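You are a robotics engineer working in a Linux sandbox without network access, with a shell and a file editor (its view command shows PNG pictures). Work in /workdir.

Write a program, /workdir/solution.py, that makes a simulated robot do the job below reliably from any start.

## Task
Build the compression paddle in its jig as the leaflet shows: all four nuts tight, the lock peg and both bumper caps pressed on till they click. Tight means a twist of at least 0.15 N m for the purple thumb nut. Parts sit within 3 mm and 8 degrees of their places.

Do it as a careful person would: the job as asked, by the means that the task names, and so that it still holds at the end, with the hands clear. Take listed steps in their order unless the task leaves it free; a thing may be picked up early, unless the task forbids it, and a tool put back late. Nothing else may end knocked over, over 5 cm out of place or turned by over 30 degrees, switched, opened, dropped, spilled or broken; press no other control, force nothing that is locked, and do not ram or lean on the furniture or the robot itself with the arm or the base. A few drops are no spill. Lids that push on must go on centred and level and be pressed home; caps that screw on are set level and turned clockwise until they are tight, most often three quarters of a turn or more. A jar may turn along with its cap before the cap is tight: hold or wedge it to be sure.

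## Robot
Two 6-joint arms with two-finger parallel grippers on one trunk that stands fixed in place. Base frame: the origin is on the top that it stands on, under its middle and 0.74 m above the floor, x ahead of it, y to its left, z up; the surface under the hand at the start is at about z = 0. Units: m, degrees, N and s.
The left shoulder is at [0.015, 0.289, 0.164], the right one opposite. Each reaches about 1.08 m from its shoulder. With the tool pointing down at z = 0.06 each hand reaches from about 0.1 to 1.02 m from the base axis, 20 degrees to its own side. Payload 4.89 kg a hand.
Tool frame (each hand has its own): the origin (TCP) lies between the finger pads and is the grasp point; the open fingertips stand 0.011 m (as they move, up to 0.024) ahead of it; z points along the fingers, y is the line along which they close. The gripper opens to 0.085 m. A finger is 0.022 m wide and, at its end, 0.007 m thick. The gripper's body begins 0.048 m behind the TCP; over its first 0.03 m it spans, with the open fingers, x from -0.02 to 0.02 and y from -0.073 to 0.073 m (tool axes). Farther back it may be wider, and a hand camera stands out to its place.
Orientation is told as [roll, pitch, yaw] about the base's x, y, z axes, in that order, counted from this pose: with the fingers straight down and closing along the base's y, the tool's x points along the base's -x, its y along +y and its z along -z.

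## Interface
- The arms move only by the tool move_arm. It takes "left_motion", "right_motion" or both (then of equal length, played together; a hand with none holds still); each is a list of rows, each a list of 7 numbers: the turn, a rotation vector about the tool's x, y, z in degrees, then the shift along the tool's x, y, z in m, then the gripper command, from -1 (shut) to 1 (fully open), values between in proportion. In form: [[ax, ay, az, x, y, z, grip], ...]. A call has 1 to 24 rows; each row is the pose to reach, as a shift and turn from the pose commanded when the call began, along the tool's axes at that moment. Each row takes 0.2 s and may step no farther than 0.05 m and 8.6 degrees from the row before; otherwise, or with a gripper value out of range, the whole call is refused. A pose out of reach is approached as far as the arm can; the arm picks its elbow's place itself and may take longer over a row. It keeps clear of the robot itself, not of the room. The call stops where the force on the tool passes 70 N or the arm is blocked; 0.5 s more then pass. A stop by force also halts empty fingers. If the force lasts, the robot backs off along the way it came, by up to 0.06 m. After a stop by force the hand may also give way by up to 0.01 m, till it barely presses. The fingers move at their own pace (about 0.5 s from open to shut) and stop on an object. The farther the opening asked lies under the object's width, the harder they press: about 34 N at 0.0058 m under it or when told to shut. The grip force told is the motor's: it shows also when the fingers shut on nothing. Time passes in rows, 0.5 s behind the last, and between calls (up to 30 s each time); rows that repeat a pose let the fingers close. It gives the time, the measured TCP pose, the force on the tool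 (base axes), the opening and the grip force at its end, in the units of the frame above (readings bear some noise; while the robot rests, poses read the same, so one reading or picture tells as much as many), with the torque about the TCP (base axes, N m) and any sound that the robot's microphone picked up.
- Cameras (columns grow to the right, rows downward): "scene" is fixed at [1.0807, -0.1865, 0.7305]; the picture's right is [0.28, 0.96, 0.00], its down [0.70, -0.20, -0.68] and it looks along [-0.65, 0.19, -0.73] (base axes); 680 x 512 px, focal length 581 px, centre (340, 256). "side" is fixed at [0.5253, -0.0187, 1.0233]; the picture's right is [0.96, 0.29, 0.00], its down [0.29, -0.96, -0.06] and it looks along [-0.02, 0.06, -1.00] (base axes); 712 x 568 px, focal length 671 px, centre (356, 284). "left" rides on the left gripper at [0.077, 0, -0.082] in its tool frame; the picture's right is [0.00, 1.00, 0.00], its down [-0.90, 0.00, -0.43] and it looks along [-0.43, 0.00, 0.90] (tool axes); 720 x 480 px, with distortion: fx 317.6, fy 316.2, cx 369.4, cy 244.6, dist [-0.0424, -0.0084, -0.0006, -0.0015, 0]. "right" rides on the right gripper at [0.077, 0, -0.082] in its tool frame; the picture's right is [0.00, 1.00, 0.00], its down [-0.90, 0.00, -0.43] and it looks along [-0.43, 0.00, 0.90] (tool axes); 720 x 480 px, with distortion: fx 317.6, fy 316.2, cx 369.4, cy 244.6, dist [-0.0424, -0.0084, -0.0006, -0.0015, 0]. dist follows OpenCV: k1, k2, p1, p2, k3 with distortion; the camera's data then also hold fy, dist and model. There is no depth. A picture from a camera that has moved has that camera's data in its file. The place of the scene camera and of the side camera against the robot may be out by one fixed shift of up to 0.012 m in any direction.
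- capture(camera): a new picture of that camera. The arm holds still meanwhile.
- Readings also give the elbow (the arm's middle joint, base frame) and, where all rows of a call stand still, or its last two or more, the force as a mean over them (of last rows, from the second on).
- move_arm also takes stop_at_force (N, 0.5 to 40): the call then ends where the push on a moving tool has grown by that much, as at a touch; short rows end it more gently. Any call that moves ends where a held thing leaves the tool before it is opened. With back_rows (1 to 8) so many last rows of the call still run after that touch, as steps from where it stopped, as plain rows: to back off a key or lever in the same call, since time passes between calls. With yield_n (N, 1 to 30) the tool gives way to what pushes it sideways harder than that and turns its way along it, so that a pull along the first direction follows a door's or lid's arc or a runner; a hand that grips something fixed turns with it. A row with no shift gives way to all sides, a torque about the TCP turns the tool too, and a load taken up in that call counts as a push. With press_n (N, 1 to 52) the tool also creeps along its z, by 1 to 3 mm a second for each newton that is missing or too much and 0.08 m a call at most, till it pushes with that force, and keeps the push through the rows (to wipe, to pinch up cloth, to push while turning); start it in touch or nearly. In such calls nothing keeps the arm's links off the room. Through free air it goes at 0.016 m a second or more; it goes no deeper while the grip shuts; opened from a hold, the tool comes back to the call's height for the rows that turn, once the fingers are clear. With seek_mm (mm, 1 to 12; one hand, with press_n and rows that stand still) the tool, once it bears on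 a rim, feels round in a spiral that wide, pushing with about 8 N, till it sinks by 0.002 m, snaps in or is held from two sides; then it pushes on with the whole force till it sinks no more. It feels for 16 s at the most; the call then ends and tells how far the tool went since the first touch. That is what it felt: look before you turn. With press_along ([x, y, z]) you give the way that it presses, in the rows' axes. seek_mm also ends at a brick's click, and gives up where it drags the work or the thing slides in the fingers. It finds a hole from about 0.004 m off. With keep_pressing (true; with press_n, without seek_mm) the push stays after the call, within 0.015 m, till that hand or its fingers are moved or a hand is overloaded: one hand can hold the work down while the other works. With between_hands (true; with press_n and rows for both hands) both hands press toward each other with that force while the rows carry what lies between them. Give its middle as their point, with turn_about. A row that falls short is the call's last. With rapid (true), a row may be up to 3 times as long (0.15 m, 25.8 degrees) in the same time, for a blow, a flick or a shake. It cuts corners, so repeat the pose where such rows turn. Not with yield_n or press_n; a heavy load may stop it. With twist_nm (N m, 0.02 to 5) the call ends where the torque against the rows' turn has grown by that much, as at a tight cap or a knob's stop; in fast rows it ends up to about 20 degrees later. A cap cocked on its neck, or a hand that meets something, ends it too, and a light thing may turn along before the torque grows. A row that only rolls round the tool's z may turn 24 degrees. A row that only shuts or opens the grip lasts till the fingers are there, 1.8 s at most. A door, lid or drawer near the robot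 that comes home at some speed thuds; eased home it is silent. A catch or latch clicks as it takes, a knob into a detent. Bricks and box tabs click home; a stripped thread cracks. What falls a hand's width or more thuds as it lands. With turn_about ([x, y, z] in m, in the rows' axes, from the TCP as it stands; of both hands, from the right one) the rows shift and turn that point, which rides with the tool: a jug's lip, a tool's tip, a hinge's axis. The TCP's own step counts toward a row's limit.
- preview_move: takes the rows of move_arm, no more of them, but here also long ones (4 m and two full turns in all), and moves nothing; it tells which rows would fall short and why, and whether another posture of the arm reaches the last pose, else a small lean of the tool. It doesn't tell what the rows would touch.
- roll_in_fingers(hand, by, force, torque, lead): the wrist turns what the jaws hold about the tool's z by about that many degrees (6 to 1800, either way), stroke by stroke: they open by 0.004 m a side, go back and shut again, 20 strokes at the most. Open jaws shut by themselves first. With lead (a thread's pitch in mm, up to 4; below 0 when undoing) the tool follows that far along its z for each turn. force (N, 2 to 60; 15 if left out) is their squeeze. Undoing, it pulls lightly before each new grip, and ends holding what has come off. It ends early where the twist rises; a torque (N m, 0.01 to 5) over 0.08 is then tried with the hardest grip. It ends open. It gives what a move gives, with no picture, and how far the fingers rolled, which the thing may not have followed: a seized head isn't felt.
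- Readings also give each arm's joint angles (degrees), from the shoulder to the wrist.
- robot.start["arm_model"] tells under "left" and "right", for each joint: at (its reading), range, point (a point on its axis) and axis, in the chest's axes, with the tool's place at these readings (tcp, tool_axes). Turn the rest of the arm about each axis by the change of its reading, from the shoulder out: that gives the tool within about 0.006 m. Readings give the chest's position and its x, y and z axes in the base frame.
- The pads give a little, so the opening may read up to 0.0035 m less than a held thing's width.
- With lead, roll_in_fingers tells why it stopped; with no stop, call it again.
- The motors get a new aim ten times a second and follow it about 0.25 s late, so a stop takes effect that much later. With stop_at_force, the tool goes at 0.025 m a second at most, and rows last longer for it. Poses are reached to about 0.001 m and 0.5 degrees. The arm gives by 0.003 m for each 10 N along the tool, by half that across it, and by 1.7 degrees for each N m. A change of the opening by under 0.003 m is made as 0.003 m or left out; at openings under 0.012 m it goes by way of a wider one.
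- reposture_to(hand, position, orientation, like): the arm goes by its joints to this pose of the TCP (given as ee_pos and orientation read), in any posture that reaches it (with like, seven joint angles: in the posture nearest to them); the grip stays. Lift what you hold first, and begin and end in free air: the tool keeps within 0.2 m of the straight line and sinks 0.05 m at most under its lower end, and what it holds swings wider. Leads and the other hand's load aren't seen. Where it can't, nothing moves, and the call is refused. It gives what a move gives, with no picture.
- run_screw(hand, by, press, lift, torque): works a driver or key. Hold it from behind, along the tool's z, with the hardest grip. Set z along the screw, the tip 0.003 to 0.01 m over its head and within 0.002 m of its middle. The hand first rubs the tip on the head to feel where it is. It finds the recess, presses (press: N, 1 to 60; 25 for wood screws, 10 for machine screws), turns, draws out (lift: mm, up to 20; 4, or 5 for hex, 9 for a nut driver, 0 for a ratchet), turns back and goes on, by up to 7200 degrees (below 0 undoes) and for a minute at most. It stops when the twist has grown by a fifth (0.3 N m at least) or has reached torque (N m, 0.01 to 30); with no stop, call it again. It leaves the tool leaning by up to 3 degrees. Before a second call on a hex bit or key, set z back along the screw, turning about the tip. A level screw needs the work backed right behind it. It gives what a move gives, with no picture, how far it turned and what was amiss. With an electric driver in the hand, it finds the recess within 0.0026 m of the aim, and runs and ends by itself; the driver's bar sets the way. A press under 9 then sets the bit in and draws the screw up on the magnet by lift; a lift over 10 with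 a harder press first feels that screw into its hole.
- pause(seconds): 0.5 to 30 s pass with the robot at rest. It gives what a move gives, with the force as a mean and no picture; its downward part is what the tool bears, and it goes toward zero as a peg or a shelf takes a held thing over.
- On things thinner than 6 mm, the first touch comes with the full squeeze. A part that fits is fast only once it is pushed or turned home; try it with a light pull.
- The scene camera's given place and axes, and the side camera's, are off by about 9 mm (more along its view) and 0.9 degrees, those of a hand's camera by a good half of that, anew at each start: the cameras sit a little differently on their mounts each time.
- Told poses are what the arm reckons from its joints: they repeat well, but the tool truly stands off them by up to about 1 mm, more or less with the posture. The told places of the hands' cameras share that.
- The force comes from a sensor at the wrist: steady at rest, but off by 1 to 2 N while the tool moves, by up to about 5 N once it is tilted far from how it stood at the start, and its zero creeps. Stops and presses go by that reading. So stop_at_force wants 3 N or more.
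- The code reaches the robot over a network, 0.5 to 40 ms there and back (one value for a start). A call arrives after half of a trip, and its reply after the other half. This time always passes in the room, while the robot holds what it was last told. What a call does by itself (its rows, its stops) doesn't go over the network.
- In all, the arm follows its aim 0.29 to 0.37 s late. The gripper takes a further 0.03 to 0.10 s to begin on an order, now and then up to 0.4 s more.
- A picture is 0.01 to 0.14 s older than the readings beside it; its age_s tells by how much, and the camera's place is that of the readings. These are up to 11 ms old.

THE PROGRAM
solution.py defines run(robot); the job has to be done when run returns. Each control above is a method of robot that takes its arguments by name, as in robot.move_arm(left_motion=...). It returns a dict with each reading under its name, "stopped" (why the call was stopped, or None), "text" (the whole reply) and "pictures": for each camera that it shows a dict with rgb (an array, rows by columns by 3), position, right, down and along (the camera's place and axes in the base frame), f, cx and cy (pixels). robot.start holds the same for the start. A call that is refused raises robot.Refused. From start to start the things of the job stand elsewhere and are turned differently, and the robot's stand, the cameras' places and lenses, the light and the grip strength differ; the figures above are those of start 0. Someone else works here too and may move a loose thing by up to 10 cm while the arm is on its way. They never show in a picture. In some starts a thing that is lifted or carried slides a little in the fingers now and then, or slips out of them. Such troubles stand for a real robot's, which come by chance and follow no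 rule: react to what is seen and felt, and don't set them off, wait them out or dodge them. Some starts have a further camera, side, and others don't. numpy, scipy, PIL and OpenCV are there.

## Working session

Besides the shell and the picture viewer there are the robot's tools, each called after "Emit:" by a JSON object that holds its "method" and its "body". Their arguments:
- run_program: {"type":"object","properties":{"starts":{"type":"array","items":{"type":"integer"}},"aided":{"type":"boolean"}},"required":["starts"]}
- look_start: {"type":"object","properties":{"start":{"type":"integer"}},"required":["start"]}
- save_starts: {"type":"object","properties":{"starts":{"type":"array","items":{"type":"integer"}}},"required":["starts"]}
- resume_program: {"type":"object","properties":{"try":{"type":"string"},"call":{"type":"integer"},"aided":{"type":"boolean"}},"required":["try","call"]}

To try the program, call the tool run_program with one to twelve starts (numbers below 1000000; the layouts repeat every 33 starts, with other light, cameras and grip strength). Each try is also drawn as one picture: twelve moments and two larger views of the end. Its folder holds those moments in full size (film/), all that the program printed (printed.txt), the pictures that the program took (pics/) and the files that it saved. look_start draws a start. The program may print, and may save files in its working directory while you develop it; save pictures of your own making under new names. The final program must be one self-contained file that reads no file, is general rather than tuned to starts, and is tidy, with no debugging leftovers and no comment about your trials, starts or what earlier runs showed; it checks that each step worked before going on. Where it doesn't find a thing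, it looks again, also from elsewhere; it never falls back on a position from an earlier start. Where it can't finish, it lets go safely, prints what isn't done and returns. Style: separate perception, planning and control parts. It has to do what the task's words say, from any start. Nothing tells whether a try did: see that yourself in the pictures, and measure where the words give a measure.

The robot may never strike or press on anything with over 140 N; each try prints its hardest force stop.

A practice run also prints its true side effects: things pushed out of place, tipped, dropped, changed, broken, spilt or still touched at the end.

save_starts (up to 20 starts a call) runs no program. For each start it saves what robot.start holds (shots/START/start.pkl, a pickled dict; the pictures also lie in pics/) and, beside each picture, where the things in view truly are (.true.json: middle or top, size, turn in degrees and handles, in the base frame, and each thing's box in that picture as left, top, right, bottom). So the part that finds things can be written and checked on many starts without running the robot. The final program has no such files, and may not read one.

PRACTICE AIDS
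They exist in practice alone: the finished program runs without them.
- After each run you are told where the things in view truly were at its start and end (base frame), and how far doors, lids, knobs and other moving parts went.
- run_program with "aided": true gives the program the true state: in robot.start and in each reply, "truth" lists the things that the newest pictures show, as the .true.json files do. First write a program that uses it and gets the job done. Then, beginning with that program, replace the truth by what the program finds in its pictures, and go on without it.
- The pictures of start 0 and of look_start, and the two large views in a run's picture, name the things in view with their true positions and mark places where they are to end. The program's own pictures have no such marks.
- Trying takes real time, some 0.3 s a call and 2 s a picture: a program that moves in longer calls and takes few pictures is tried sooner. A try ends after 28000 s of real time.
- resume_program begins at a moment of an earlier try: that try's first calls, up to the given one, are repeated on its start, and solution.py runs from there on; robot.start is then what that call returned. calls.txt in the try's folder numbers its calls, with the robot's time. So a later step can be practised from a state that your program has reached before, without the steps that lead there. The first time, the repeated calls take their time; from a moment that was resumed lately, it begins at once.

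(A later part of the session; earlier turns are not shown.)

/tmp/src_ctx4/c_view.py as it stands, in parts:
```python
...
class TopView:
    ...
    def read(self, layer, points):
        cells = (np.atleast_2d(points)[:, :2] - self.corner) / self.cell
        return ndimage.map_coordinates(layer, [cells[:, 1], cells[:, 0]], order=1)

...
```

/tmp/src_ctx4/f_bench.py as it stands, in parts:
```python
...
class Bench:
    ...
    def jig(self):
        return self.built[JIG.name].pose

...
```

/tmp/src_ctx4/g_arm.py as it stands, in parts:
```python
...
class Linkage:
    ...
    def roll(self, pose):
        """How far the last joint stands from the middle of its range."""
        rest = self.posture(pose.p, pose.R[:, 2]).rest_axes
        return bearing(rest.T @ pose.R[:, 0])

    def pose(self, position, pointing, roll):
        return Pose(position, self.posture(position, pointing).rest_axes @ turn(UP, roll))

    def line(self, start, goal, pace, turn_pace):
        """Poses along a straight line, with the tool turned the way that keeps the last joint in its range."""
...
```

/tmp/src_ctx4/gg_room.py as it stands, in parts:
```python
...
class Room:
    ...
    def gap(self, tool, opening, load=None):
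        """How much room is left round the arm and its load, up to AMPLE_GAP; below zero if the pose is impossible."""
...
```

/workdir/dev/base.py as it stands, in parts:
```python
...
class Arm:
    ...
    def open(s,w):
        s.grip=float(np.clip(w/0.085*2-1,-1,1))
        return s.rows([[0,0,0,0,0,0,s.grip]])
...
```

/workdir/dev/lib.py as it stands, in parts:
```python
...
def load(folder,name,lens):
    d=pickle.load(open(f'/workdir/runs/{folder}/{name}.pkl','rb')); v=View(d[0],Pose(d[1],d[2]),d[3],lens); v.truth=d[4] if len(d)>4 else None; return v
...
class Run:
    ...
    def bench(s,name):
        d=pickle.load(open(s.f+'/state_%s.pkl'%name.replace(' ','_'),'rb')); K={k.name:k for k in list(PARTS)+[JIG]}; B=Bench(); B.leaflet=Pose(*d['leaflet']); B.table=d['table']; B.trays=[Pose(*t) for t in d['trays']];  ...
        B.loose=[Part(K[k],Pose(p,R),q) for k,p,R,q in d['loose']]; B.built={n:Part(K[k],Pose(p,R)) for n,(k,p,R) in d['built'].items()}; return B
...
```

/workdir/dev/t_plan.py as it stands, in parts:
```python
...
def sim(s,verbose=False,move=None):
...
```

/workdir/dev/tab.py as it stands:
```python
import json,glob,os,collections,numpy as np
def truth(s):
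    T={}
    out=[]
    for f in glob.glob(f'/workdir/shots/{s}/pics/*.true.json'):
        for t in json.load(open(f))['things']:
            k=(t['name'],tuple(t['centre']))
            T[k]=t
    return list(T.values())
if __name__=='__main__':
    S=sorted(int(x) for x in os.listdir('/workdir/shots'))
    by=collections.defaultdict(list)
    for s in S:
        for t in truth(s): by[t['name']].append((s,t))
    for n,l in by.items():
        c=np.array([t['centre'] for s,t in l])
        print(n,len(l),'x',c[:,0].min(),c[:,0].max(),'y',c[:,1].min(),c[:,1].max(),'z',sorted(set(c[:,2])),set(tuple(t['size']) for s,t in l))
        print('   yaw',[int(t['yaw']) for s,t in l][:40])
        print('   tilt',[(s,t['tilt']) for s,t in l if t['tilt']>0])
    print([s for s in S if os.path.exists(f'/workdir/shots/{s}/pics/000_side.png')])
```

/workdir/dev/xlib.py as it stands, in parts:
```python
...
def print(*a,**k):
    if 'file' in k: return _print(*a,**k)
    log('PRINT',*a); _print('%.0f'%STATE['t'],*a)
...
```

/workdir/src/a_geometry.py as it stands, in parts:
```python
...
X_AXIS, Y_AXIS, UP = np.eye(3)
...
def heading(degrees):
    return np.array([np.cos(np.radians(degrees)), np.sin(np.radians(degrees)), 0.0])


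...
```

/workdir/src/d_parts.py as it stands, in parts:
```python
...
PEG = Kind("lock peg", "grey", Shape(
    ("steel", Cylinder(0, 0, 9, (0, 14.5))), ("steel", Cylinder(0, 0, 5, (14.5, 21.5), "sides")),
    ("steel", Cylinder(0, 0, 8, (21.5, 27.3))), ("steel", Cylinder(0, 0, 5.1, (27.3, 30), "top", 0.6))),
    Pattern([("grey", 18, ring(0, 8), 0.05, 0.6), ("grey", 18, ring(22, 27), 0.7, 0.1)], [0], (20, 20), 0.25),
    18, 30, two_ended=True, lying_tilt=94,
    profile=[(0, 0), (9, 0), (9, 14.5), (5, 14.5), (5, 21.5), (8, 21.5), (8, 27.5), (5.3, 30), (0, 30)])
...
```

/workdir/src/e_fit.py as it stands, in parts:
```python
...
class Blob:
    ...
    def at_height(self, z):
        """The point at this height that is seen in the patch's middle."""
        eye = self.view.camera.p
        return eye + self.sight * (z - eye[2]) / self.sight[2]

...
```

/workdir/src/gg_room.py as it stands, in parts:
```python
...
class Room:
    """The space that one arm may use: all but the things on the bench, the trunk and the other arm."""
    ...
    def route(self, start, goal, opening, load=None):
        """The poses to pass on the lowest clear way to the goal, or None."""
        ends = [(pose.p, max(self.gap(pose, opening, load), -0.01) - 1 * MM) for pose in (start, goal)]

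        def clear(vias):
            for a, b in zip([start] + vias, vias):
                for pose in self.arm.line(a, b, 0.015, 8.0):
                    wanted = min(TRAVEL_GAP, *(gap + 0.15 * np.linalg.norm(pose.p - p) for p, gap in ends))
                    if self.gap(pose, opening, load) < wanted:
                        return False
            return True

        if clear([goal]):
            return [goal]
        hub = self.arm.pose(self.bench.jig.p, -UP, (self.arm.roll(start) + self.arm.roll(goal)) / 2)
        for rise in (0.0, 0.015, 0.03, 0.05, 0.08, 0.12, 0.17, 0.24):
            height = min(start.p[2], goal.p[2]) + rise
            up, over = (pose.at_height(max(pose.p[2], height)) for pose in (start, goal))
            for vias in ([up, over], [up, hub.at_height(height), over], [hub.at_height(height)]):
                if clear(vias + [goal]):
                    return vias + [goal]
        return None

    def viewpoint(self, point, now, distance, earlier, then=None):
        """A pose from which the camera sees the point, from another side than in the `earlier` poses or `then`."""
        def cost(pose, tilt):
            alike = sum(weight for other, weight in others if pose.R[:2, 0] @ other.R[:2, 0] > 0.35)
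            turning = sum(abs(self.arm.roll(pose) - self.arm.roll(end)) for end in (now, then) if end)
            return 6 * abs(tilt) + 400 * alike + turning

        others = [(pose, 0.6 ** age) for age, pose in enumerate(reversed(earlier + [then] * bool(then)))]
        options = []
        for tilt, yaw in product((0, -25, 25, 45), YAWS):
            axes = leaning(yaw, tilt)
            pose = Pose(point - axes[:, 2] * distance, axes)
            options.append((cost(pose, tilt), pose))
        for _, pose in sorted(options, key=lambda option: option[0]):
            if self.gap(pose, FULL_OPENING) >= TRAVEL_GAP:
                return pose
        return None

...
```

```bash
cd /workdir/dev; cat > t_why4.py <<'E'
from t_plan import *
import t_plan
_route=Room.route
def route(self,start,goal,opening,load=None):
    r=_route(self,start,goal,opening,load)
    if r is None and load is not None and load.kind is PEG and goal.p[2]>.08:
        print('start',start.p*1000,self.gap(start,opening,load),self.gap(start,opening),'goal',goal.p*1000,self.gap(goal,opening,load),self.arm.roll(start),self.arm.roll(goal))
        for rise in (0,.03,.08,.17):
            h=min(start.p[2],goal.p[2])+rise; up,over=(p.at_height(max(p.p[2],h)) for p in (start,goal))
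            print(rise,[[round(self.gap(q,opening,load)*1000) for q in self.arm.line(a,b,.015,8)] for a,b in ((start,up),(up,over),(over,goal))])
    return r
Room.route=route
sim(1)
E
python3 t_why4.py
```

```text
start [ 57. 119.  89.] 0.02 0.02 goal [ 363.21 -121.34   90.  ] 0.008999999999999992 -79.1397327763508 -76.27551736397803
0 [[20], [20, 12, 3, -1, 5, 13, 20, 20, 20, 20, 20, 20, 20, 17, 5, 0, 1, 0, 3, 8, 16, 16, 18, 17, 9, 9], [9]]
0.03 [[20, 20], [20, 12, 3, -1, 5, 13, 20, 20, 20, 20, 20, 20, 20, 20, 20, 20, 20, 20, 20, 20, 20, 20, 20, 20, 20, 20], [20, 9]]
0.08 [[20, 20, 20, 20, 20, 20], [20, 12, 3, -1, 5, 13, 20, 20, 20, 20, 20, 20, 20, 20, 20, 20, 20, 20, 20, 20, 20, 20, 20, 20, 20, 20], [20, 20, 20, 20, 20, 9]]
0.17 [[20, 20, 20, 20, 20, 20, 20, 20, 20, 20, 20, 20], [20, 12, 3, -1, 5, 13, 20, 20, 20, 20, 20, 20, 20, 20, 20, 20, 20, 20, 20, 20, 20, 20, 20, 20, 20, 20], [20, 20, 20, 20, 20, 20, 20, 20, 20, 20, 20, 9]]
1 15s cup[t-15 h14 s0 tip0 b6 16/7] lock peg[t0 h5 s0 tip0 b9 13/5] NOROUTE[True, True, False] cap*[t-15 h3 s0 tip0 b7 13/20] cap*[t-30 h3 s-5 tip0 b4 3/20]
```

```bash
cd /workdir; python3 - <<'E'
p='src/gg_room.py'; s=open(p).read()
old=s[s.index("        hub = self.arm.pose(self.bench.jig.p, -UP"):s.index("    def viewpoint(")]
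new='''        roll = (self.arm.roll(start) + self.arm.roll(goal)) / 2
        for open_place in (self.bench.jig.p, self.arm.base + 0.28 * heading(-self.arm.sign * 30)):
            for rise in (0.0, 0.015, 0.03, 0.05, 0.08, 0.12, 0.17, 0.24):
                height = min(start.p[2], goal.p[2]) + rise
                up, over = (pose.at_height(max(pose.p[2], height)) for pose in (start, goal))
                hub = self.arm.pose(open_place, -UP, roll).at_height(height)
                for vias in ([up, over], [up, hub, over], [hub]):
                    if clear(vias + [goal]):
                        return vias + [goal]
        return None

'''
s=s.replace(old,new)
open(p,'w').write(s)
E
cd dev; python3 t_why4.py
```

```text
1 12s cup[t-15 h14 s0 tip0 b6 16/7] cap*[t-15 h3 s0 tip0 b7 13/20] cap*[t-30 h3 s-5 tip0 b4 3/20]
```

```bash
cd /workdir; grep -n "open_place\|STEEPEST" src/*.py
```

```text
src/gg_room.py:76:        for open_place in (self.bench.jig.p, self.arm.base + 0.28 * heading(-self.arm.sign * 30)):
src/gg_room.py:80:                hub = self.arm.pose(open_place, -UP, roll).at_height(height)
src/gg_room.py:144:STEEPEST_TILT = 70
src/gg_room.py:216:                  min(part.pose.tilt, STEEPEST_TILT - tilt))
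```

```bash
cd /workdir; cut -c1-330 runs/016_start0/log.txt | grep -v "refit" | head -40; ls runs/016_start0; tail -5 runs/016_start0/calls.txt | cut -c1-300
```

```text
1122.8 STEP left cap loose 3 call 313
1125.8   look 0 fetch/close_in/look_at
1129.9   look 1 fetch/close_in
1129.9   sharpen d [ 0.5  0.4 -1.1]
1129.9  pick cap [678.8 -83.7   5.9] t0 q0.81 | true-est [ 0.2 -0.3] z1.1 tilt 0 yaw45 tilt0 h3.0 s5.0 open29 tip0 roll-74
1135.2    guarded arrive off [ 0.2 -0.  -0.1]
1137.2   look 2 fetch/pick
1137.2   in hand: d [-0.6 -0.   0.3] ang 0.0 share 0.60 n29 TRUE in tool [ 0.2 -0.2 -1.2] tilt 0
1139.1  held w15.1 g21
1139.1  set_down at [ 626.5 -132.7    4. ] tilt 0
1142.5    guarded arrive off [ 0.  -0.3  0.4]
1144.3    guarded arrive off [-0.3 -0.4  1.5]
1144.3   lowered, off goal [-0.3 -0.4  1.5] F [-1.5 -0.1  2.7]
1150.0   look 3 fetch/close_in/look_at
1151.8   look 4 fetch/close_in
1151.8   sharpen d [ 0.3 -0.2 -1. ]
1151.8  pick cap [ 626.2 -133.1   10. ] t0 q0.87 | true-est [0.8 0.1] z1.0 tilt 0 yaw330 tilt0 h3.0 s0.0 open29 tip0 roll-5
1156.8    guarded arrive off [ 0.6  0.3 -0.1]
1158.3   look 5 fetch/pick
1158.3   in hand: d [-1.1 -0.1  1.9] ang 0.7 share 0.88 n43 TRUE in tool [-0.4 -0.1 -0.9] tilt 0
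1160.2  held w15.1 g20
1162.5   look 6 insert
1162.5   in hand: d [-1.2 -0.1  1.6] ang 0.4 share 0.78 n39 TRUE in tool [ 1.6 -0.  -2.4] tilt 0
1164.5    guarded arrive off [ 0.  -0.1 -0.1]
1166.3    guarded arrive off [-0.1  0.  -0.6]
1166.3   lowered, off goal [-0.1  0.  -0.6] F [-1.  -0.3 -0.3]
1172.8    guarded arrive off [-0.3 -0.2 -0.3]
1174.8    guarded arrive off [ 0.  -0.1  0.8]
1174.8   lowered, off goal [ 0.  -0.1  0.8] F [-1.3 -0.4  2.4]
1176.4    press 10 [ 417.2 -140.8   88.4] F [-3.6 -0.7  9.6] False
1178.0    press 15 [ 417.  -141.6   87.2] F [-5.1 -1.3 14.2] False
1179.6    ~ left [ 416.7 -141.8   86.4] F [-5.9 -1.8 20.1] M [10.  5. -1.] w0.0 g24 heard: snap
1179.6    press 20 [ 416.7 -141.8   86.4] F [-5.9 -1.8 20.1] True
1183.7   look 7 confirm/look_at
1186.6   look 8 confirm/look_at
1186.6 True [('grey carrier b', [0.34, -0.016, 0.033], 0), ('clear spot cup', [0.423, -0.072, 0.033], 0), ('silver side ar', [0.36, -0.102, 0.048], 0), ('silver side ar', [0.427, -0.003, 0.048], 0), ('teal bumper ca', [0.741, -0.227, 0.007], 0), ('teal bumper ca', [0.417, -0.14, 0.057], 0)]
1186.6 STEP right cap loose 2 call 354
1190.0   look 9 fetch/close_in/look_at
1192.2   look 10 fetch/close_in
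1192.2   sharpen d [-0.1 -0.1  0.2]
calls.txt
film
film.png
log.txt
pics
printed.txt
shots.pkl
solution.py
start.pkl
state_left_cap.pkl
state_right_cap.pkl
v000.png
v001.png
v002.png
v003.png
v004.png
v005.png
v006.png
v007.png
v008.png
v009.png
v010.png
v011.png
v012.png
v013.png
v014.png
v015.png
v016.png
v017.png
391 1244.4 s move_arm
392 1245.8 s move_arm
393 1245.8 s capture
394 1248.8 s move_arm
395 1248.8 s capture
```

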